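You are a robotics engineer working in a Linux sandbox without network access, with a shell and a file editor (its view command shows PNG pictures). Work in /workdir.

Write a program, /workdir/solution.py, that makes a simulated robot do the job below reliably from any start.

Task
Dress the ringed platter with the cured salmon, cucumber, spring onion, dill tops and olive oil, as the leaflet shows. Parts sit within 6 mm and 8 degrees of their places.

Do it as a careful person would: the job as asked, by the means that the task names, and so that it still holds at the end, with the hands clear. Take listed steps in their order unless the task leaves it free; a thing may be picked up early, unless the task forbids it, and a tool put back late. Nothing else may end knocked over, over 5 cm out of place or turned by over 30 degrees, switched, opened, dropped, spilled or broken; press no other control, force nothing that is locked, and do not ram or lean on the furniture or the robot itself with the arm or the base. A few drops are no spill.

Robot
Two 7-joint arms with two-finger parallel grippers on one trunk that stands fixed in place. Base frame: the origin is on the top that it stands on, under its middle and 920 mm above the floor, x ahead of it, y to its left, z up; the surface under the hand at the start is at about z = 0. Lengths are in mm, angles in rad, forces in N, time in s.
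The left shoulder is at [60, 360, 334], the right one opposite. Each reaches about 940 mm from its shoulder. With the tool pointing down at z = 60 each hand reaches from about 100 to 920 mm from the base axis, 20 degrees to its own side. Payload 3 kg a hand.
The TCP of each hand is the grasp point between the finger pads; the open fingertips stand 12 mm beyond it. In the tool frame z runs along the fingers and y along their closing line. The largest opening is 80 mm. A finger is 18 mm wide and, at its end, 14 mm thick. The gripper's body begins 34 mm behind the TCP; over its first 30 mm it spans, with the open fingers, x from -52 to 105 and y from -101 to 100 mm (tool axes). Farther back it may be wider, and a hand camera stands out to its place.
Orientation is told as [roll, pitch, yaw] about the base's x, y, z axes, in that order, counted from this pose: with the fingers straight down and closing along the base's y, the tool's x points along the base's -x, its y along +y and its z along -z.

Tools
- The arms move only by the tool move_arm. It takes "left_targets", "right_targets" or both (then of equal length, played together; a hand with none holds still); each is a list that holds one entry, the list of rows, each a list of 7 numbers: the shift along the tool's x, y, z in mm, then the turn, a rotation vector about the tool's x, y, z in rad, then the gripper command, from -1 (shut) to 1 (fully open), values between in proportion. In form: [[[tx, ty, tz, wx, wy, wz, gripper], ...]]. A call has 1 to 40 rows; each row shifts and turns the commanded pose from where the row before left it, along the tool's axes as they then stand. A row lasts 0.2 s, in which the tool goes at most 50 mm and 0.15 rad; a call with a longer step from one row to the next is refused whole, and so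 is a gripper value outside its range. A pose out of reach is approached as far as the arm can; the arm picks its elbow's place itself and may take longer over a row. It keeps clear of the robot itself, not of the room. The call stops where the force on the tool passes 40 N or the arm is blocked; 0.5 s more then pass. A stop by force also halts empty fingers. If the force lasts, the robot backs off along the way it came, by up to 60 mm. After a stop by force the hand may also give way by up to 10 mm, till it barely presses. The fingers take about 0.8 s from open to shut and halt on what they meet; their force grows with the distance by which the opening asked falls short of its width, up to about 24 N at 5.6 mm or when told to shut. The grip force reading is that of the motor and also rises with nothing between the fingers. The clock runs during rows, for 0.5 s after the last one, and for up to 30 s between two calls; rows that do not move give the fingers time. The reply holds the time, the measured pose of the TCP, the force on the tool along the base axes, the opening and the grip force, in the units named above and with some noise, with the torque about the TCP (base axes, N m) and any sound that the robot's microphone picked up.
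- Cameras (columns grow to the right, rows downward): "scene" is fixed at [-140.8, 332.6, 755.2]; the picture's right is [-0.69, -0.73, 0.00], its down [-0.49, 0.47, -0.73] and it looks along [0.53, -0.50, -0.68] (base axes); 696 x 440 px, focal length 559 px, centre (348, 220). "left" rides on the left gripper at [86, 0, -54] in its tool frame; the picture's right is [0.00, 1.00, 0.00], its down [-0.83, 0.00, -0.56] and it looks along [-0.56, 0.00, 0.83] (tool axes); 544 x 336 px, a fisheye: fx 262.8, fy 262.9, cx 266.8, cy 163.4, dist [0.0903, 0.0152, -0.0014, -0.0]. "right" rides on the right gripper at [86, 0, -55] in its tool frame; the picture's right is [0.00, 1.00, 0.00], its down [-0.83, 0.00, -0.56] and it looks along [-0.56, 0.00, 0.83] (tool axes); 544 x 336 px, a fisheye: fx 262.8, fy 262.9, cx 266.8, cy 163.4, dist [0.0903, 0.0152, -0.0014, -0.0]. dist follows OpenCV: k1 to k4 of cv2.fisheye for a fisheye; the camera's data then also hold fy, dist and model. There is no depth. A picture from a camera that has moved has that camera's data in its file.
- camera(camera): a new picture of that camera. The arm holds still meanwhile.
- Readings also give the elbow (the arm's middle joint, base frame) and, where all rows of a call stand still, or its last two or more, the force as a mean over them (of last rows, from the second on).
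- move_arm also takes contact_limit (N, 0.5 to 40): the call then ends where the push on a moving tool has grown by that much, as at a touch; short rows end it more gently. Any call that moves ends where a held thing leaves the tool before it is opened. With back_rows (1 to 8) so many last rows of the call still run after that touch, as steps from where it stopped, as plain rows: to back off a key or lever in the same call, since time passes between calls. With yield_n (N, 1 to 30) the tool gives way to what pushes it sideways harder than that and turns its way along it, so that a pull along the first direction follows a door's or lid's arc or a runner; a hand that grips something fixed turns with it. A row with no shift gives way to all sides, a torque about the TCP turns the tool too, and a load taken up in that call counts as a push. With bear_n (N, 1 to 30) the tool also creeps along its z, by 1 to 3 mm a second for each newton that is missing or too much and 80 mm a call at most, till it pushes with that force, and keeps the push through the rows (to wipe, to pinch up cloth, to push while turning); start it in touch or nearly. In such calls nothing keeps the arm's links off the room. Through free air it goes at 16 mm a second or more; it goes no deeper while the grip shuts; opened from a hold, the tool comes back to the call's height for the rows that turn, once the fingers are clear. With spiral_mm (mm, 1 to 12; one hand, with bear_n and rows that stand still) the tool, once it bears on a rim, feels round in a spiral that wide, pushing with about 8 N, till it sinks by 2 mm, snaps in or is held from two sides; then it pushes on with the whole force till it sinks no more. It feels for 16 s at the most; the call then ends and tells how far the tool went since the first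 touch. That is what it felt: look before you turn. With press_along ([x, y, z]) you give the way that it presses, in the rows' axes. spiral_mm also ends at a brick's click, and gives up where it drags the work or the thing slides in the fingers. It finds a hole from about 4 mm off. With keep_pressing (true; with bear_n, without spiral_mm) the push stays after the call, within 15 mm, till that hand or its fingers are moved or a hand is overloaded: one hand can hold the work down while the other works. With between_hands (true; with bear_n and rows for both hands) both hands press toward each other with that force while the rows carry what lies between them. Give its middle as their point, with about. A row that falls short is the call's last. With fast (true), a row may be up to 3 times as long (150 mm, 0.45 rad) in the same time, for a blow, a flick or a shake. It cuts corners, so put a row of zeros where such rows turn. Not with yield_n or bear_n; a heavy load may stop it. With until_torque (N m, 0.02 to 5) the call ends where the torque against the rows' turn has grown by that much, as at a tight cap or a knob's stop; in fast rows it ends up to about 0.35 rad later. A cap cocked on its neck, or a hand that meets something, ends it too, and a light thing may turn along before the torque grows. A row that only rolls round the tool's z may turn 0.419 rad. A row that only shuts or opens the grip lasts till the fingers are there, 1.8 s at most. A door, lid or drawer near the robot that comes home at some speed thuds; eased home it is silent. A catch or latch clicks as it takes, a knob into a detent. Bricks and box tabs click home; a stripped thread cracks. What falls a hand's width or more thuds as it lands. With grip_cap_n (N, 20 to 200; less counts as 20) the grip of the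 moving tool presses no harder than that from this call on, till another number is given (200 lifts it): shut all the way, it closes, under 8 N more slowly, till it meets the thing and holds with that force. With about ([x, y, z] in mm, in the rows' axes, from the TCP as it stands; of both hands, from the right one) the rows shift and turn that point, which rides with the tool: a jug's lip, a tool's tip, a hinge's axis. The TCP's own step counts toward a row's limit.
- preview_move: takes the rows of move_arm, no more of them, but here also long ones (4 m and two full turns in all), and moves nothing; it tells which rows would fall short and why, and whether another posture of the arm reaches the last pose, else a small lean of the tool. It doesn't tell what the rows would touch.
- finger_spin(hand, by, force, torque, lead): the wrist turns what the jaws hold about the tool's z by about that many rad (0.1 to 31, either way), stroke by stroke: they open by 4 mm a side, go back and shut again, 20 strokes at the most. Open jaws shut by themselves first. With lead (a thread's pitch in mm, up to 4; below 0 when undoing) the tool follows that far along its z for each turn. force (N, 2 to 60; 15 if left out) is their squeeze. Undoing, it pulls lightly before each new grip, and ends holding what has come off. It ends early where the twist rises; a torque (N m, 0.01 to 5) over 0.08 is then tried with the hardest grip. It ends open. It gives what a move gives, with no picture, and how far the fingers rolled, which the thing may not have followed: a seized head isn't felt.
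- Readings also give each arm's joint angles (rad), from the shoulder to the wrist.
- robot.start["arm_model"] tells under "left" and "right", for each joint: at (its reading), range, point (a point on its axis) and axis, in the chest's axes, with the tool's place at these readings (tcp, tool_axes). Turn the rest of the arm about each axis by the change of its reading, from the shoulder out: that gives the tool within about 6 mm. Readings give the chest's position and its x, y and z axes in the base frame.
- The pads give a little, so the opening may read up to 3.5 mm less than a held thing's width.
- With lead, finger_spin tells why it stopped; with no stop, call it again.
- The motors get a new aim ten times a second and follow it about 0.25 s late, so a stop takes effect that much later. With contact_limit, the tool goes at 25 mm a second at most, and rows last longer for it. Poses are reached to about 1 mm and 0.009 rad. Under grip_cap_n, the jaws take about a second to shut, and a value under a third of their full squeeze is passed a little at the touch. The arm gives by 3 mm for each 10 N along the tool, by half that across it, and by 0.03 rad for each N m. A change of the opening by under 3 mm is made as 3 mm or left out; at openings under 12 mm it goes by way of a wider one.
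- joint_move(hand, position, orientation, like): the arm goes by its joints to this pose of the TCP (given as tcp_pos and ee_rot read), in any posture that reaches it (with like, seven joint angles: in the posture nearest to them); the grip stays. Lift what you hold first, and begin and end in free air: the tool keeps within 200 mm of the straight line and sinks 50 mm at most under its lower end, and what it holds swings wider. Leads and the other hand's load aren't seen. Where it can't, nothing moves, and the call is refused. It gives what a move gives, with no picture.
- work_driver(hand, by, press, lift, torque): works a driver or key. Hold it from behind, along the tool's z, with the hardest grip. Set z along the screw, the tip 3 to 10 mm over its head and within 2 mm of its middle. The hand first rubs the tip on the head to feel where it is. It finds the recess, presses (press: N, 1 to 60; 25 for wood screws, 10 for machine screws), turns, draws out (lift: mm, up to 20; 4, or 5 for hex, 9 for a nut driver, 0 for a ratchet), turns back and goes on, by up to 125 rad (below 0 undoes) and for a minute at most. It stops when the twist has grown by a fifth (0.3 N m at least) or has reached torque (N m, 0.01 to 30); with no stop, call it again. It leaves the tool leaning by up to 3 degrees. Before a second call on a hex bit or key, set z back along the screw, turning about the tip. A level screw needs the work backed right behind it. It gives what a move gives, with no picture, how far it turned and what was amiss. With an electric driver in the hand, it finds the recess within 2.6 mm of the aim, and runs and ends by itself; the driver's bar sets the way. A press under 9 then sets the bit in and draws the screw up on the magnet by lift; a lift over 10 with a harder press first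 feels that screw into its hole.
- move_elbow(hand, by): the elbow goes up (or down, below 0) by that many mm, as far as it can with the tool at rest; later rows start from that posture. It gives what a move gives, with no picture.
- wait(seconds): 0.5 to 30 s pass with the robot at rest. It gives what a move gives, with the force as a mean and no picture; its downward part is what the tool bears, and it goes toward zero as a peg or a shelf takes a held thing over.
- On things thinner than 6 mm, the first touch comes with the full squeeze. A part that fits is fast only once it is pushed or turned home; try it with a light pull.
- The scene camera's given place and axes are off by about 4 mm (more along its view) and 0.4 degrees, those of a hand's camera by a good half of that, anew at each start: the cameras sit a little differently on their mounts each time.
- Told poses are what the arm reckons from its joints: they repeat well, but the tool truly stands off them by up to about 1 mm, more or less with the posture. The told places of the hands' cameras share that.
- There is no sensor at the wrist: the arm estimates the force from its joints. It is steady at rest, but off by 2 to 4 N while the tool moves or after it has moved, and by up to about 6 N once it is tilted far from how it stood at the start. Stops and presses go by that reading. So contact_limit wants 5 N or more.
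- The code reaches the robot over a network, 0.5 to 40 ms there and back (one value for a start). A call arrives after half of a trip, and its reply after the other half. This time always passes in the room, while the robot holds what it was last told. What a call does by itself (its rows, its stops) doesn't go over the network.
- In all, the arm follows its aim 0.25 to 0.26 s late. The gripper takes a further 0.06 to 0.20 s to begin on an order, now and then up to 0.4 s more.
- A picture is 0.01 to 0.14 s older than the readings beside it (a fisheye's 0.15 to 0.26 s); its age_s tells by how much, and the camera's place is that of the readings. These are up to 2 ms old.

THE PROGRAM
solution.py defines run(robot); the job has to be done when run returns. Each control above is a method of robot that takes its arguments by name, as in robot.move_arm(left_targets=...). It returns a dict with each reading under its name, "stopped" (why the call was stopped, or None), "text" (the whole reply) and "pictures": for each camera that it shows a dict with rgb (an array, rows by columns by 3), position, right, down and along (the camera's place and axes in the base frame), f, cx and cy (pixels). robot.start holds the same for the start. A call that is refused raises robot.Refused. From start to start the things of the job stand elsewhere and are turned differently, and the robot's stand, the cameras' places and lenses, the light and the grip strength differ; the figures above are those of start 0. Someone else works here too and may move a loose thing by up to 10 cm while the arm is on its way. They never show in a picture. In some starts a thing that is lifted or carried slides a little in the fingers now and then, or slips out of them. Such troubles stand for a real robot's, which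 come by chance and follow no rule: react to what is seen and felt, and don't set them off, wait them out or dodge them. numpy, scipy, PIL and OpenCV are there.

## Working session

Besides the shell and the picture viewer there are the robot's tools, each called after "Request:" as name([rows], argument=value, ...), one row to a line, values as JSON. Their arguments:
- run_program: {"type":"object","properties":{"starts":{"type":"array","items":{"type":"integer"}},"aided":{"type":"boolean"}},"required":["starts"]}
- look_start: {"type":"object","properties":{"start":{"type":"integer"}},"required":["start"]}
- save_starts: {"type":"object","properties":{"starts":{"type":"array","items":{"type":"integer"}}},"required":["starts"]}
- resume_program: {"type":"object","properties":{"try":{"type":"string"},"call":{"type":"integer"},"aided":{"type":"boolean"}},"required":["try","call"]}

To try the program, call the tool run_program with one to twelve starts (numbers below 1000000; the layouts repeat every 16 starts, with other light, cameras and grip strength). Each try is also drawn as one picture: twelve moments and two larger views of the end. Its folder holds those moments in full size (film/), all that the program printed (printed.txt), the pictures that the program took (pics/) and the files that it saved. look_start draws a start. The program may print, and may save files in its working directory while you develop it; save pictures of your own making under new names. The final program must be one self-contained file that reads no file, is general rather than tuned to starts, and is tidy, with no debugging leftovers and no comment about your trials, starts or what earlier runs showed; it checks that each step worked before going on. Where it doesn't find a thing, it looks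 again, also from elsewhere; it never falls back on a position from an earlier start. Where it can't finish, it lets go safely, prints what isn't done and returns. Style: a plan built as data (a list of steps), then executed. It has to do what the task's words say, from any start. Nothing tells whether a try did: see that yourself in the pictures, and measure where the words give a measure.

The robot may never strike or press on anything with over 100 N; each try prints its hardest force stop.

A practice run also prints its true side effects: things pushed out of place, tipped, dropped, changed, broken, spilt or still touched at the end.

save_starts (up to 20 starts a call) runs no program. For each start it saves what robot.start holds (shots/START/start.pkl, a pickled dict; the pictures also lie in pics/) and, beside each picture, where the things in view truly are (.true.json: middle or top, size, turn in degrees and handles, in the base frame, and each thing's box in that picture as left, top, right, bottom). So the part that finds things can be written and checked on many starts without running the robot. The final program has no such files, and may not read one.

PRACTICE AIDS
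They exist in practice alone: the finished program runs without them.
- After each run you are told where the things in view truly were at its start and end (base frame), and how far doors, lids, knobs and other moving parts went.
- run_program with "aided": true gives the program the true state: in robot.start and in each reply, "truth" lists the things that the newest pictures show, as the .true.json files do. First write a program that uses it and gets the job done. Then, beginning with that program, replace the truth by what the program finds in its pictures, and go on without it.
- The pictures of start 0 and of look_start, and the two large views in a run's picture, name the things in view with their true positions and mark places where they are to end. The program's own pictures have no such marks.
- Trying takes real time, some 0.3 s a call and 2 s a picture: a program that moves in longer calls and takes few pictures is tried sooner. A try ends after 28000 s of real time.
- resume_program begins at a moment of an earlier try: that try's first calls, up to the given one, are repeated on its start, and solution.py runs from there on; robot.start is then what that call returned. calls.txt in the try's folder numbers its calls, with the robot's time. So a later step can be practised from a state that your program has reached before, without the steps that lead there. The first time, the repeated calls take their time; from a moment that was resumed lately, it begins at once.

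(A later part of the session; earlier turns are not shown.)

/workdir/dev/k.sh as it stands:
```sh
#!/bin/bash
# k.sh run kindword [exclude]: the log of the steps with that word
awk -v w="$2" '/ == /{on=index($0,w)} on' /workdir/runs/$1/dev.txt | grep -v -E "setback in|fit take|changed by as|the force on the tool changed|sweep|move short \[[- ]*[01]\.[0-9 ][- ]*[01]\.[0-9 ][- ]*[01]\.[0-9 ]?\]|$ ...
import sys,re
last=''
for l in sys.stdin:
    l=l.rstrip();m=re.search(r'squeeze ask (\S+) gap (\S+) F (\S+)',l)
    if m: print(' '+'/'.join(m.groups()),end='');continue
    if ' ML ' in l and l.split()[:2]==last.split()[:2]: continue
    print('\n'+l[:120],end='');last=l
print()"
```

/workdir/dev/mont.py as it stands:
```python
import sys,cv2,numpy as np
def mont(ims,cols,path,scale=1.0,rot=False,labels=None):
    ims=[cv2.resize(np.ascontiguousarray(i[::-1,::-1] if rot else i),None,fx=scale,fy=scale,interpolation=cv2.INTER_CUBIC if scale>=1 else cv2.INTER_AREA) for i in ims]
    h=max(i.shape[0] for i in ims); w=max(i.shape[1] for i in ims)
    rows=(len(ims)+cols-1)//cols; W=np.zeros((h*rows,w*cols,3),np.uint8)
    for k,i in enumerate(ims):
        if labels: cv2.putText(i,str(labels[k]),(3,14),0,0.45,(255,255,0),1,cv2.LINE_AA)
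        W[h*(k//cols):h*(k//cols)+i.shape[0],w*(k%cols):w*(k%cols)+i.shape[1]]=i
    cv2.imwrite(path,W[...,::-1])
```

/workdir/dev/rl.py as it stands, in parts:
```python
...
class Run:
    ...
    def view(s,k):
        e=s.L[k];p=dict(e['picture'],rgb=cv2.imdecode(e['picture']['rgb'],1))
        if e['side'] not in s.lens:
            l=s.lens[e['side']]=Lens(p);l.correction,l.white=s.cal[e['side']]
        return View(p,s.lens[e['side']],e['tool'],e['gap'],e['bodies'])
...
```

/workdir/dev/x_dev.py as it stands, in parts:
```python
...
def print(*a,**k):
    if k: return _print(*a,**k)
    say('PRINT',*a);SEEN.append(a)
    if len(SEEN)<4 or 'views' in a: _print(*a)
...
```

View /workdir/v/a.png

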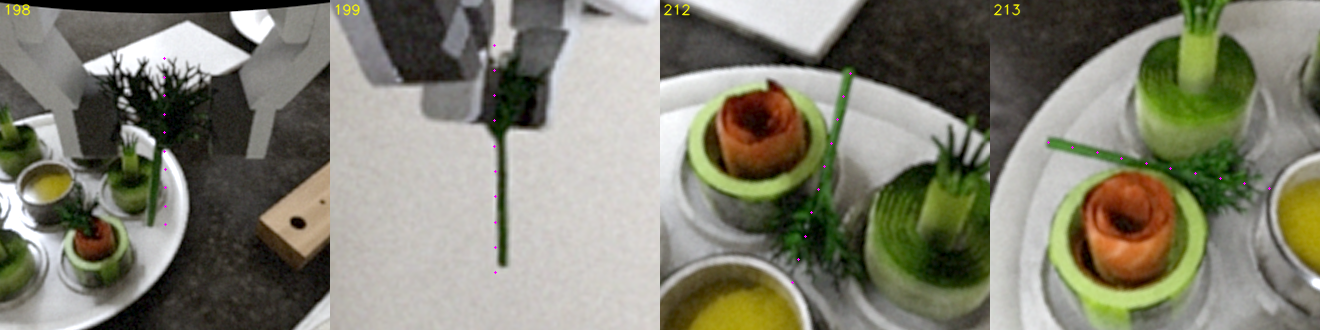

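```bash
cd /workdir/dev; export OMP_NUM_THREADS=1; cat s42.py; cat > s44.py <<'E'
import glob,re,sys,numpy as np
for b in sys.argv[1:]:
    n=0;H=[];M=[]
    for f in sorted(glob.glob(f'../runs/{b}_*/dev.txt')):
        on=False;prev=None
        for l in open(f):
            if ' == ' in l: on='salmon' in l
            m=re.search(r'squeeze ask (\S+) gap (\S+) F (\S+)',l)
            if on and m:
                a,g,F=map(float,m.groups())
                if F>.7: n+=1
                if F>6: H.append(f"{f[17:20]}:{prev}>{a}/{g}/{F}")
                elif g<a-.6 and F>.7: M.append(f'{a-g:.1f}/{F}')
                prev=f'{a}/{g}/{F}'
            elif 'STOP' not in l: prev=''
    print(b,'touches',n,'hard',len(H),'medium',len(M));print(' ',*H[:14]);print(' ',*M[:30])
E
python3 s44.py 053 055 057 058; for d in ../runs/04[2-9]* ../runs/05[01246]*; do echo $d $(head -c 300 $d/printed.txt | tr '\n' '|'); done | cut -c1-260
```

```text
import glob,re,sys
for f in sorted(glob.glob(f'../runs/{sys.argv[1]}_*/dev.txt')):
    on=False;out=[]
    for l in open(f):
        if ' == ' in l:
            if out: print(f.split('/')[2][-3:],' '.join(out))
            on='salmon' in l;out=[]
        m=re.search(r'squeeze ask (\S+) gap (\S+) F (\S+)',l)
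        if on and m: out.append('/'.join(m.groups()))
        m=re.search(r'plan (\w)\w+ (\w+) cost \S+ lean (\S+) axis (\S+) h (\S+) off (\S+)',l)
        if on and m: out.append('['+' '.join(m.groups())+']')
053 touches 425 hard 67 medium 26
  107:24.0/24.8/4.9>24.0/18.7/16.6 107:29.0/29.0/0.0>18.0/14.5/22.3 131:32.0/31.9/0.1>21.0/17.4/21.2 131:30.5/30.4/0.2>19.5/16.3/23.1 131:29.0/28.8/0.1>18.0/17.5/29.6 131:29.0/29.0/0.0>18.0/15.4/25.0 131:24.0/24.7/4.0>24.0/19.0/17.1 131:32.0/32.2/0.0>21.0/17.0/20.0 131:30.5/30.4/0.0>19.5/15.6/20.5 131:>24.0/19.3/18.1 132:>24.0/20.2/17.7 132:24.0/24.6/2.8>22.5/20.8/22.6 132:31.4/31.0/0.0>20.4/17.3/19.3 132:>24.0/19.5/15.2
  0.7/5.6 0.7/5.7 1.3/2.7 0.8/2.5 1.3/3.4 1.1/3.7 1.4/2.5 1.1/3.8 1.3/2.6 1.5/2.2 1.1/3.4 0.7/3.3 0.7/3.8 1.1/3.5 1.4/1.9 1.8/4.0 1.0/3.1 0.8/3.5 4.1/3.0 1.1/0.8 1.6/3.8 1.0/2.9 0.7/2.3 1.5/3.3 0.9/3.5 0.9/3.7
055 touches 73 hard 1 medium 22
  150:26.8/26.7/0.8>26.4/23.2/16.7
  0.7/4.2 0.9/2.5 1.3/2.9 1.4/2.9 1.0/2.6 1.3/3.2 1.6/2.5 1.4/2.5 1.2/3.7 1.7/2.1 1.2/4.1 1.2/1.9 1.1/2.3 1.2/2.9 1.5/2.2 1.0/3.5 1.4/2.6 1.0/2.9 1.2/2.7 1.1/2.3 1.5/3.2 1.4/2.6
057 touches 78 hard 4 medium 26
  152:>27.7/25.5/25.8 160:27.7/28.2/0.1>27.2/22.9/11.4 167:26.2/26.4/1.3>25.9/21.4/12.2 167:26.9/26.9/1.1>26.5/25.4/19.9
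  0.8/2.6 1.2/3.1 1.7/2.1 1.7/2.0 1.1/2.9 1.1/2.7 1.3/3.1 1.5/2.7 1.7/2.8 1.5/3.0 1.1/2.8 3.9/1.0 1.6/2.3 1.3/3.4 1.5/2.4 1.6/2.4 1.5/2.7 1.5/2.6 1.4/2.1 1.3/3.3 1.3/3.0 0.8/2.9 1.3/2.6 1.0/2.6 1.0/3.0 1.6/2.0
058 touches 78 hard 5 medium 19
  164:26.4/26.5/0.9>26.0/23.4/15.6 165:26.5/26.5/0.1>26.0/23.0/17.5 166:>27.7/24.4/14.2 168:26.7/26.6/1.4>26.4/22.1/20.5 183:27.7/27.8/1.2>27.3/23.4/20.5
  1.1/3.3 1.5/2.7 1.1/2.7 1.1/3.0 1.5/2.6 1.1/2.8 1.1/3.4 1.5/2.7 1.1/2.9 1.3/2.3 1.2/3.7 1.8/2.7 0.9/3.6 0.8/2.3 1.2/2.0 1.5/1.8 0.9/3.9 1.0/3.7 0.8/3.8
../runs/042_start108
../runs/043_start108
../runs/044_start108
../runs/045_start108
../runs/046_start108 740.7 36 35.1 0.1 None|741.6 24.5 25.7 3.1 None| w 25.7 2.2| w 25.7 1.9| w 25.7 2.4|748.1 40 39.8 0.1 None|
../runs/047_start108 36 35.1 0.1 26 26.5 2.2 w 26.1 1.5 | w 26.1 1.2 | |25 25.7 1.9 w 25.7 1.8 | w 25.7 1.8 | |24 25.0 2.6 w 25.0 3.3 | w 25.0 3.3 | |23 24.6 3.2 w 24.6 3.4 | w 24.6 4.0 | |22 24.2 6.2 w 23.8 5.5 | w 23.8 5.3 | |20 22.6 8.3 w 22.6 8.7 | w 22.6 
../runs/048_start108 cap 20|26 26.5 2.2 w 26.1 1.5 | 25.5 26.1 2.4 w 26.1 1.5 | 25 26.1 2.6 w 25.7 2.1 | 24.5 25.7 2.9 w 25.7 2.5 | 24 25.4 1.9 w 25.0 2.4 | 23.5 24.2 3.9 w 24.6 3.5 | 23 24.2 4.2 w 24.2 4.3 | 22 23.8 5.9 w 23.4 5.7 | 23 24.6 4.1 w 24.2 3.9 | 2
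../runs/050_start108 empty 0.9 0.9 0.9 0.9 0.9 0.9 0.9 1.1 0.9 1.0 0.9 0.9 0.9 1.0 0.9 0.9 0.9 1.0 0.9 0.9 0.9 0.9 0.9 0.9 0.9 0.9 0.9 0.9 0.9 0.9 1.0 0.9 0.9 0.9 1.0 0.9 0.9 0.9 0.9 0.9|4.5 1.2:0.9/2,0.9/1.9 0.9:0.5/2,0.5/1.7 0.9:0.5/3,0.5/2.0 1.4:-3.8/15,0.2
../runs/051_start108 45 > 2 2 2 2 2 1.7:0.7/2,1.1/2.2 2 3 2 1 1.8:0.7/1,0.7/2.2 2 2 2 3 2 2 1.3:0.0/6,0.4/1.8 1.9:-3.2/16,0.4/1.2 1.3:-3.9/14,0.4/0.1 a24.3 1.1:-2.9/16,0.3/0.7 a23.6 1.7:-0.2/0,0.2/0.6 a22.9 2 0 a22.2 2|30 > 2 1.7:0.4/2,-0.0/0.1 a21.5 2 2 1.4:-
../runs/052_start108 200 > 1.1:2.0/4,1.6/3.3 4 3 4 4 5 4 3 4 3 5 3|20 > 1.1:1.2/4,1.2/4.0 5 4 4 4 4 4 3 4 4 1.4:1.2/4,1.2/4.6 4 4 1.4:1.2/4,1.2/4.1 4 5 4 4 4 4 5 4 5 4 4 4 4 5 4 4 4 5 1.5:1.2/5,1.2/4.3 4 3 1.6:1.2/4,1.2/4.1 4 4 5 4|200 > 1.2:1.6/3,1.6/2.9 4 4 
../runs/054_start136 29 > 0.9:0.3/0,0.3/0.0 0.0 0.0 0.0|28.5 > 0.9:-0.4/0,-0.4/0.0 0.0 0.2 0.1 0.0 0.1|28 > 1.2:0.1/0,0.1/0.2 0.0 0.1 0.1 0.1 0.0 0.1 0.0 0.1 0.0|27.6 > 1.3:0.1/1,0.1/1.3 0.1 0.0 0.0 0.0 0.0 0.1 0.1 0.1 0.0 0.1 0.1 0.1 0.1|27.2 > 0.9:0.5/0,0.5/
../runs/056_start150 time: 1345.0|left_tcp_pos: [234.8, -187.0, 148.4]|left_ee_rot: [0.002, -0.281, -0.696]|left_ft_force: [1.0, -0.9, -0.6]|left_moment: [0.19, 0.19, -0.03]|left_finger_gap: 80.0|left_grip_force: 0.1|left_joint angles: [1.196, 0.293, 0.058, 2.
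```

```bash
cd /workdir/runs; ls 047_start108 ; for n in 046 047 048 051; do echo "-- $n"; head -c 1500 ${n}_start108/printed.txt; done; ls -t /tmp/*.py | head -20
```

```text
calls.txt
film
film.png
printed.txt
solution.py
-- 046
740.7 36 35.1 0.1 None
741.6 24.5 25.7 3.1 None
 w 25.7 2.2
 w 25.7 1.9
 w 25.7 2.4
748.1 40 39.8 0.1 None
-- 047
36 35.1 0.1  26 26.5 2.2  w 26.1 1.5 | w 26.1 1.2 | 
25 25.7 1.9  w 25.7 1.8 | w 25.7 1.8 | 
24 25.0 2.6  w 25.0 3.3 | w 25.0 3.3 | 
23 24.6 3.2  w 24.6 3.4 | w 24.6 4.0 | 
22 24.2 6.2  w 23.8 5.5 | w 23.8 5.3 | 
20 22.6 8.3  w 22.6 8.7 | w 22.6 8.0 | 
0 21.8 16.3  w 17.9 18.3 | w 16.8 15.3 | 
40 41.0 0.1  -- 048
cap 20
26 26.5 2.2  w 26.1 1.5 | 25.5 26.1 2.4  w 26.1 1.5 | 25 26.1 2.6  w 25.7 2.1 | 24.5 25.7 2.9  w 25.7 2.5 | 24 25.4 1.9  w 25.0 2.4 | 23.5 24.2 3.9  w 24.6 3.5 | 23 24.2 4.2  w 24.2 4.3 | 22 23.8 5.9  w 23.4 5.7 | 23 24.6 4.1  w 24.2 3.9 | 24 25.4 3.0  w 20.7 15.7 | 25 25.0 0.9  w 25.0 0.5 | 
cap 199
26 26.1 0.1  w 26.1 0.1 | 25.5 26.1 0.0  w 26.1 0.1 | 25 25.0 0.3  w 25.0 0.1 | 24.5 24.6 1.3  w 24.6 1.0 | 24 20.7 15.3  w 24.2 1.2 | 23.5 23.8 1.6  w 23.8 1.4 | 23 23.4 1.8  w 23.0 1.6 | 22 23.0 2.1  w 23.0 1.7 | 23 23.8 2.1  w 23.4 1.0 | 24 24.2 1.0  w 23.8 0.7 | 25 25.0 0.0  w 25.0 0.0 | 
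cap 200
26 25.7 0.1  w 25.7 0.0 | 25.5 25.7 0.0  w 25.7 0.1 | 25 25.0 0.1  w 25.0 0.0 | 24.5 25.0 0.0  w 25.0 0.1 | 24 24.2 0.6  w 24.2 0.9 | 23.5 23.8 0.9  w 23.8 0.8 | 23 23.4 2.2  w 23.4 1.7 | 22 23.0 2.1  w 19.1 15.7 | 23 23.0 1.0  w 23.0 1.3 | 24 24.2 0.1  w 24.2 0.1 | 25 25.4 0.1  w 25.4 0.0 | 
40 40.2 0.1  -- 051
45 > 2 2 2 2 2 1.7:0.7/2,1.1/2.2 2 3 2 1 1.8:0.7/1,0.7/2.2 2 2 2 3 2 2 1.3:0.0/6,0.4/1.8 1.9:-3.2/16,0.4/1.2 1.3:-3.9/14,0.4/0.1 a24.3 1.1:-2.9/16,0.3/0.7 a23.6 1.7:-0.2/0,0.2/0.6 a22.9 2 0 a22.2 2
30 > 2 1.7:0.4/2,-0.0/0.1 a21.5 2 2 1.4:-0.1/1,0.3/1.8 1.6:-0.1/6,0.3/0.3 a20.8 2 2 2 2 2 2 2 1.6:2.6/1,0.6/2.7 2 2 2 2 2 1.5:0.3/2,0.6/0.8 a20.1 2 2 2 3 2
24 > 3 2 2 2 2 3 3 2 2 2 2 2 3 3 3 3 2 2 3 2 2 2 3 2 3
20 > 3 2 3 2 2 2 3 2 2 2 2 2 2 3 2 2 3 2 2 2 3 2 3 2 2
17 > 2 2 2 2 2 2 2 3 2 2 2 2 3 2 3 2 2 2 3 2 3 3 2 3 3
14 > 2 2 2 2 2 2 2 2 3 2 3 2 3 2 2 2 2 3 3 2 2 2 3 2 2
30 > 3 2 3 3 2 2 2 3 2 2 3 3 3 3 3 2 2 3 3 2 2 2 2 2 2
/tmp/e.py
/tmp/s.py
/tmp/a.py
/tmp/t.py
/tmp/x.py
```

```bash
cd /workdir/runs; tail -25 051_start108/solution.py; echo; head -c 1300 050_start108/printed.txt | tail -c 1130; echo; tail -16 052_start108/solution.py; head -c 900 052_start108/printed.txt
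```

```text
def run(robot):
    def g(*gaps,dz=0,**k):
        return robot.move_arm(left_targets=[[[0,0,dz,0,0,0,x/40-1] for x in gaps]],**k)
    a=25.0
    for back,n in ((45,25),(30,25),(24,25),(20,25),(17,25),(14,25),(30,25)):
        out=[]
        for i in range(n):
            t0=g(a+back)['time'];r=g(a);w=robot.wait(seconds=.5);d=r['time']-t0
            odd=max(r['left_grip_force'],w['left_grip_force'])>4.5 or min(r['left_finger_gap'],w['left_finger_gap'])<a-.3 or d>1.35
            out.append('%.1f:%.1f/%.0f,%.1f/%.1f'%(d,r['left_finger_gap']-a,r['left_grip_force'],w['left_finger_gap']-a,w['left_grip_force']) if odd else '%.0f'%w['left_grip_force'])
            if w['left_grip_force']<1.0: a-=.7;out.append('a%.1f'%a)
        print(back,'>',' '.join(out))
    g(40)

1.2:0.9/2,0.9/1.9 0.9:0.5/2,0.5/1.7 0.9:0.5/3,0.5/2.0 1.4:-3.8/15,0.2/0.6 a24.5 0.9:0.5/2,0.5/1.0 a23.8 1.0:0.8/2,-3.5/14.9 0.9:0.0/1,0.0/1.0 a23.1 0.9:0.3/2,0.3/1.6 0.9:-0.1/7,0.3/0.7 a22.4 0.9:0.6/2,0.6/1.7 0.9:0.6/2,0.2/2.3 1.2:0.2/1,0.6/1.4 0.9:0.2/2,0.2/2.1 1.5:0.6/2,0.6/1.4 0.9:0.6/2,0.2/2.2 0.9:0.2/6,0.2/2.3
11 1.3:0.2/2,0.2/1.5 0.9:-0.6/14,0.6/1.6 1.0:0.2/1,0.2/1.8 1.4:-2.9/16,0.6/1.6 0.9:0.2/1,0.2/0.7 a21.7 1.0:0.5/2,0.5/1.8 0.9:0.5/2,0.5/2.9 0.9:0.5/8,0.1/0.3 a21.0 0.9:0.8/2,0.4/2.1 0.9:0.4/2,0.4/2.2 1.4:-2.7/17,0.4/6.8 0.9:0.4/2,0.4/1.4 1.5:0.4/1,0.4/1.6 0.9:0.1/3,-0.3/2.8 0.9:0.4/2,0.4/1.2 1.3:0.1/1,0.4/2.2
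4.5 0.9:-0.3/14,0.8/1.7 1.0:0.4/2,0.4/1.4 1.3:0.4/2,0.4/1.8 0.9:0.4/8,0.4/1.9 1.4:9.8/0,0.4/1.5 0.9:0.4/2,0.4/1.5 1.5:0.1/0,0.4/2.0 1.4:0.4/1,0.4/1.7 0.9:0.4/8,0.4/1.9 1.5:0.4/1,0.4/1.9 0.9:0.4/2,0.4/2.2 1.7:-3.1/16,0.4/1.4 0.9:0.8/1,0.4/0.7 a20.3 1.5:0.8/10,0.8/2.4 0.9:0.8/2,0.4/2.1 1.4:-2.4/17,0.8/2.2
30 0.9:0.8/2,0.4/1.9 1.7:1.5/3,0.8/2.0 1.2:0.8/2,0.8/1.6 1.1:0.4/2,0.4/1.8 1.7:1.1/2,0.8/1.9 1.1:0.8/2,0.4/1.1 a19.6 1.1:1.1/2,1.1/2.1 1.1:1.1/3,1.1/2.4 1.1:1.1/2,1.1/2.4 1.1:1.1/3,1.1/1.9 1.1:1.1/3
def run(robot):
    def g(*gaps,dz=0,**k):
        return robot.move_arm(left_targets=[[[0,0,dz,0,0,0,x/40-1] for x in gaps]],**k)
    for cap,a,n in ((200,23,12),(20,23,40),(200,23,40)):
        out=[];g(40,grip_cap_n=cap)
        for i in range(n):
            t0=g(40)['time'];r=g(a);w=robot.wait(seconds=1.5);d=r['time']-t0
            odd=max(r['left_grip_force'],w['left_grip_force'])>7 or min(r['left_finger_gap'],w['left_finger_gap'])<a-.3 or d>1.35 or i==0
            out.append('%.1f:%.1f/%.0f,%.1f/%.1f'%(d,r['left_finger_gap']-a,r['left_grip_force'],w['left_finger_gap']-a,w['left_grip_force']) if odd else '%.0f'%w['left_grip_force'])
        print(cap,'>',' '.join(out))
    g(40)
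200 > 1.1:2.0/4,1.6/3.3 4 3 4 4 5 4 3 4 3 5 3
20 > 1.1:1.2/4,1.2/4.0 5 4 4 4 4 4 3 4 4 1.4:1.2/4,1.2/4.6 4 4 1.4:1.2/4,1.2/4.1 4 5 4 4 4 4 5 4 5 4 4 4 4 5 4 4 4 5 1.5:1.2/5,1.2/4.3 4 3 1.6:1.2/4,1.2/4.1 4 4 5 4
200 > 1.2:1.6/3,1.6/2.9 4 4 3 4 4 3 4 4 4 4 4 3 4 4 4 4 4 3 4 3 4 4 4 4 4 4 4 4 3 5 4 3 4 4 3 4 4 3 4
```

```bash
cd /workdir/dev; ./k.sh 058_start169 "salmon roll on ring [35]" "ML|MS" | head -5; ./k.sh 058_start169 "salmon" "measure_" | sed -n 4,30p | cut -c1-170; ./k.sh 058_start171 "salmon roll on ring 3" "measure_" | cut -c1-170;  ./k.sh 058_start172 "salmon roll on ring 3" "measure_" | cut -c1-170; ./k.sh 058_start174 "salmon roll on ring 5" "measure_" | cut -c1-170; ./k.sh 058_start169 "oil" "measure_" | cut -c1-170
```

```text
v128 plan right Seat cost 2.6 lean 0 axis 0 h 31 off 0 w 28.0 27.7/28.2/0.1 27.2/27.2/1.7
v136 == the salmon roll on ring 3
v139 inspect roll [192.1 -298.3 15. ] t0 | err [1.1 0.7 0. ] T0
v139 plan right Seat cost 4.0 lean -12 axis -12 h 34 off 4 w 28.0
v140 move short [0.1 -0.1 35.9] F 0.0
v140 move short [0.1 -0.1 64.9] F 0.0
v140 P ring 3: the fingers met something on their way to the salmon roll
v140 == the salmon roll on ring 3
v145 inspect roll [277.4 -539.1 13.2] t90 | err [0.4 -1.1 -0.8] T90
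v145 plan right StopoverTrue cost 10.1 lean 42 axis -48 h 23 off 4 w 28.0 27.7/26.6/3.0
v149 inspect roll [467.3 -487.2 15. ] t0 | err [0.3 -0.2 -0. ] T0
v149 plan right Seat cost 2.4 lean 0 axis 0 h 31 off 0 w 28.0 27.7/27.8/2.1
v156 == the salmon roll on ring 5
v159 inspect roll [192.1 -298.3 15. ] t0 | err [1.1 0.7 0. ] T0
v159 plan right Seat cost 4.0 lean -12 axis -12 h 34 off 4 w 28.0
v160 move short [0.1 1. 3.3] F 0.1
v160 move short [3.8 5.8 31.7] F 0.0
v160 P ring 5: the fingers met something on their way to the salmon roll
v160 == the salmon roll on ring 5
v163 inspect roll [189.8 -292.1 24.1] t22 | err [-1.2 6.9 9.1] T0
v163 plan right Seat cost 6.0 lean -20 axis -36 h 34 off 0 w 28.0
v164 P ring 5: the salmon roll is not where it was
v164 == the salmon roll on ring 5
v167 inspect roll [192.2 -298.5 15. ] t0 | err [1.2 0.5 0. ] T0
v167 plan right Seat cost 5.5 lean 42 axis 42 h 34 off 0 w 28.0 27.7/26.2/2.6

v102 == the salmon roll on ring 3
v105 inspect roll [169.8 -456.1 15. ] t0 | err [-1.2 0.9 0. ] T0
v105 plan right Seat cost 4.6 lean -18 axis -18 h 34 off 4 w 28.0 27.7/27.1/0.1 27.2/27.1/0.1 26.7/27.1/0.0 26.2/26.2/0.1 25.7/26.2/0.1 25.3/25.2/0.0 24.8/25.2/0.1 24.3/2
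v106 P ring 3: the fingers found nothing to hold
v106 == the salmon roll on ring 3
v111 inspect roll [348.6 -542. 13.2] t90 | err [-1.4 -0. -0.8] T90
v111 plan right StopoverTrue cost 9.8 lean 42 axis -48 h 23 off 4 w 28.0 27.7/27.6/2.2
v115 inspect roll [259.3 12.4 23. ] t0 | err [-0.7 -0.6 -0. ] T0
v115 plan right Seat cost 2.7 lean -0 axis 0 h 31 off 0 w 28.0 27.7/27.6/1.3
v116 STOP move_arm row 1 (right hand): the held thing left the tool; the commanded 27.3/26.2/2.9

v109 == the salmon roll on ring 3
v112 inspect roll [170.7 -268.2 15. ] t0 | err [-0.3 -0.2 0. ] T0
v112 plan right Seat cost 4.8 lean -18 axis -18 h 34 off 4 w 28.0
v113 move short [-0.4 0. 30.7] F 0.0
v113 move short [-0.4 0. 59.7] F 0.0
v113 P ring 3: the fingers met something on their way to the salmon roll
v113 == the salmon roll on ring 3
v116 inspect roll [507. -299.5 15. ] t0 | err [0. -1.5 -0. ] T0
v116 plan right Seat cost 2.8 lean 0 axis 0 h 31 off 0 w 28.0 27.7/27.5/1.6

v130 == the salmon roll on ring 5
v133 inspect roll [179.6 -445.2 15. ] t0 | err [-0.4 -0.2 0. ] T0
v133 plan right Seat cost 3.9 lean -12 axis -12 h 34 off 4 w 28.0
v133 P ring 5: no clear way for the right arm
v133 == the salmon roll on ring 5
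v136 inspect roll [179.6 -445.2 15. ] t0 | err [-0.4 -0.2 0. ] T0
v136 plan right Seat cost 4.3 lean -18 axis -18 h 34 off 4 w 28.0 27.7/27.9/0.9 27.3/27.6/1.7
v137 STOP move_arm row 2 (right hand): the held thing left the tool; the commanded

v22 == the olive oil dish on the middle ring
v25 inspect dish [193.7 -524.4 16. ] t12
v25 plan right Seat cost 0.7 lean 6 axis -6 h 22 off 0 w 48.0 32.4/32.0/0.1 31.0/31.0/0.0 29.6/30.1/0.0 28.2/28.2/0.0 26.8/26.9/0.1 25.4/25.0/0.0 24.0/24.0/0.2
v26 P the middle ring: the fingers found nothing to hold
v26 == the olive oil dish on the middle ring
v29 GONE dish [193.7 -524.4 16. ] t12 inspect
v29 inspect None None
v32 inspect dish [127.2 -539. 13.5] t0
v32 plan right Seat cost 0.7 lean -6 axis -6 h 22 off 0 w 48.0
v33 GONE dish [127.2 -539. 13.5] t0 take
v33 P the middle ring: the olive oil dish is not where it was
v33 == the olive oil dish on the middle ring
v36 inspect dish [127.2 -538.8 13.5] t0
v36 plan right Seat cost 0.9 lean -6 axis -6 h 22 off 0 w 48.0 45.0/48.3/16.8
```

```bash
cd /workdir/dev; grep -E " v(140|160) " ../runs/058_start169/dev.txt | cut -c1-170;  grep -E " v(113) " ../runs/058_start172/dev.txt | cut -c1-170; grep -E " v(26|33) " ../runs/058_start169/dev.txt | grep -v squeeze | cut -c1-170;  grep -E " v(106) " ../runs/058_start171/dev.txt | grep -v squeeze | cut -c1-170; ./k.sh 058_start171 "salmon roll on ring 5" "measure_" | cut -c1-170; ./k.sh 058_start172 "oil" "measure_" | cut -c1-170; ./k.sh 058_start174 "dill top on ring 5" "MS" | cut -c1-150
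cat > t65.py <<'E'
import sys
from rl import *
ims=[];labs=[]
for w in sys.argv[1:]:
    if '_' in w: r=Run(w);continue
    ims.append(r.view(int(w)).rgb);labs.append(w)
mont(ims,2,'../v/a.png',labels=labs)
E
OMP_NUM_THREADS=1 python3 t65.py 058_start169 139 32 25 058_start172 112
```

```text
   842 v140  fit take moved [ 0.2  0.1 -0. ] 0 deg a0.86 roll [ 192.3 -298.2   15. ] t0 | err [1.3 0.8 0. ] T0
   844 v140 move short [ 0.1 -0.1 35.9] F 0.0
   846 v140 move short [ 0.1 -0.1 64.9] F 0.0
   847 v140   setback in take the fingers met something on their way to the salmon roll
   847 v140 PRINT the salmon roll on ring 3: the fingers met something on their way to the salmon roll
   847 v140 == the salmon roll on ring 3
   988 v160  fit take moved [0.2 0.6 0. ] 0 deg a0.85 roll [ 192.3 -297.7   15. ] t0 | err [1.3 1.3 0. ] T0
   992 v160 move short [0.1 1.  3.3] F 0.1
   994 v160 move short [ 3.8  5.8 31.7] F 0.0
   996 v160   setback in take the fingers met something on their way to the salmon roll
   996 v160 PRINT the salmon roll on ring 5: the fingers met something on their way to the salmon roll
   996 v160 == the salmon roll on ring 5
   645 v113  fit take moved [ 0.6  0.5 -0. ] 0 deg a0.88 roll [ 171.2 -267.7   15. ] t0 | err [0.2 0.3 0. ] T0
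   648 v113 move short [-0.4  0.  30.7] F 0.0
   649 v113 move short [-0.4  0.  59.7] F 0.0
   651 v113   setback in take the fingers met something on their way to the salmon roll
   651 v113 PRINT the salmon roll on ring 3: the fingers met something on their way to the salmon roll
   651 v113 == the salmon roll on ring 3
   136 v26  fit take moved [ 0.1 -0.5 -0. ] 0 deg a0.74 dish [ 193.8 -524.9   16. ] t12 
   178 v26 move short [ 0.   0.4 -0.9] F 0.1
   178 v26   setback in take the fingers found nothing to hold
   178 v26 PRINT the olive oil dish on the middle ring: the fingers found nothing to hold
   178 v26 == the olive oil dish on the middle ring
   206 v33  fit take moved [ 1.6  0.6 -0. ] 0 deg a0.30 dish [ 128.8 -538.4   13.5] t0 
   206 v33 GONE dish [ 127.2 -539.    13.5] t0 take
   206 v33   setback in take the olive oil dish is not where it was
   206 v33 PRINT the olive oil dish on the middle ring: the olive oil dish is not where it was
   206 v33 == the olive oil dish on the middle ring
   621 v106  fit take moved [ 0.2  0.2 -0. ] 0 deg a0.80 roll [ 170.  -455.9   15. ] t0 | err [-1.   1.1  0. ] T0
   685 v106   setback in take the fingers found nothing to hold
   685 v106 PRINT the salmon roll on ring 3: the fingers found nothing to hold
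   685 v106 == the salmon roll on ring 3

v122 == the salmon roll on ring 5
v125 GONE roll [169.8 -456.1 15. ] t0 inspect
v125 inspect None None
v128 inspect roll [110.8 -477.8 15. ] t0 | err [-0.2 1.2 -0. ] T0
v128 plan right Seat cost 6.8 lean 54 axis 54 h 34 off 4 w 28.0 27.7/27.6/1.0 27.3/27.8/0.8 27.0/26.8/0.6 26.5/25.2/2.3

v22 == the olive oil dish on the middle ring
v25 inspect dish [347.6 -289.4 21.5] t0
v25 plan right Seat cost 0.9 lean 6 axis 6 h 22 off 0 w 48.0
v26 GONE dish [347.6 -289.4 21.5] t0 take
v26 P the middle ring: the olive oil dish is not where it was
v26 == the olive oil dish on the middle ring
v29 GONE dish [347.6 -289.4 21.5] t0 inspect
v29 inspect None None
v32 inspect dish [317.9 -347.6 21.5] t0
v32 plan right Seat cost 0.4 lean -6 axis -6 h 22 off 0 w 48.0 45.0/47.6/21.8

v221 == the dill top on ring 5
v224 MS [-1.5 0.1 -0. ] 0 deg a0.65 roll [317.6 -227.9 33.7] t0 | err [-1.4 0.1 0.7] T0
v227 inspect top [681.4 84.1 10.2] t77 | err [1.4 0.1 4.2] T78
v227 plan left StopoverFalse cost 6.6 lean -16 axis -91 h 58 off 2 w 34.8 33.2/32.7/0.7 32.7/33.0/0.1 32.1/32.4/0.8 31.7/32.1/1.6 31.3/32.1/2.8
v228 release left side 30 gap 32.1 stem y -0.2 belly 153 spin []
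v231 inspect top [608.8 136.7 9.5] t78 | err [-0.2 -1.3 3.5] T78
v231 plan left Seat cost 3.2 lean 24 axis -54 h 61 off 4 w 32.8 31.8/32.1/0.0 31.2/31.2/0.6 30.7/30.9/1.3 30.3/30.0/4.4
v234 ML [-0.4 -0.8 -0.7] 2 deg a0.87 top [499.8 -171.3 184.2] t2 | err [2.8 -0.3 0.2] T1
v234 P ring 5: the left hand cannot set its part down as it holds it
v234 == the dill top on ring 5
v234 release left side 120 gap 30.0 stem y 0.7 belly 178 spin []
v237 MS [0.2 0. -0. ] 0 deg a0.60 roll [317.8 -227.9 33.7] t0 | err [-1.2 0.1 0.7] T0
v240 inspect top [239.6 12.3 16.2] t78 | err [1.6 1.3 2.2] T78
v240 plan left Seat cost 3.6 lean 24 axis -54 h 61 off 4 w 32.8 31.8/31.8/0.0 31.2/31.2/0.4 30.7/30.9/1.5 30.3/30.6/2.4 29.9/30.6/2.2
v243 ML [0.7 -0.5 -0.4] 2 deg a0.86 top [500.8 -170. 185.2] t2 | err [2.8 0. -0.8] T0
v243 P ring 5: the left hand cannot set its part down as it holds it
v243 == the dill top on ring 5
v243 STOP joint_move ft hand): the held thing left the tool; the commanded pose is no
v244 GONE top [240.2 12.9 74.4] t77 has_grip
v244 release left side 120 gap 30.0 stem y 1.2 belly 179 spin []
v247 MS [0. -0.2 -0. ] 0 deg a0.61 roll [317.8 -228. 33.7] t0 | err [-1.2 -0. 0.7] T0
v250 inspect top [239. 10.9 16.4] t78 | err [1. 0.9 2.4] T78
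v250 plan left Seat cost 3.5 lean 30 axis -48 h 61 off 4 w 32.8 31.8/32.1/0.0 31.2/31.2/1.2 30.8/30.3/4.0
v253 ML [-0.3 -0.5 -0.4] 2 deg a0.90 top [500.9 -170.3 185.5] t2 | err [2.9 -0.3 -0.5] T1
v256 lowered d T2
v257 lowered d T2
v257 before d T3
v257 release left side -11 gap 30.0 stem y 0.6 belly -178 spin -150
v263 after d T9
v266 PRINT 266 views 2060 s
```

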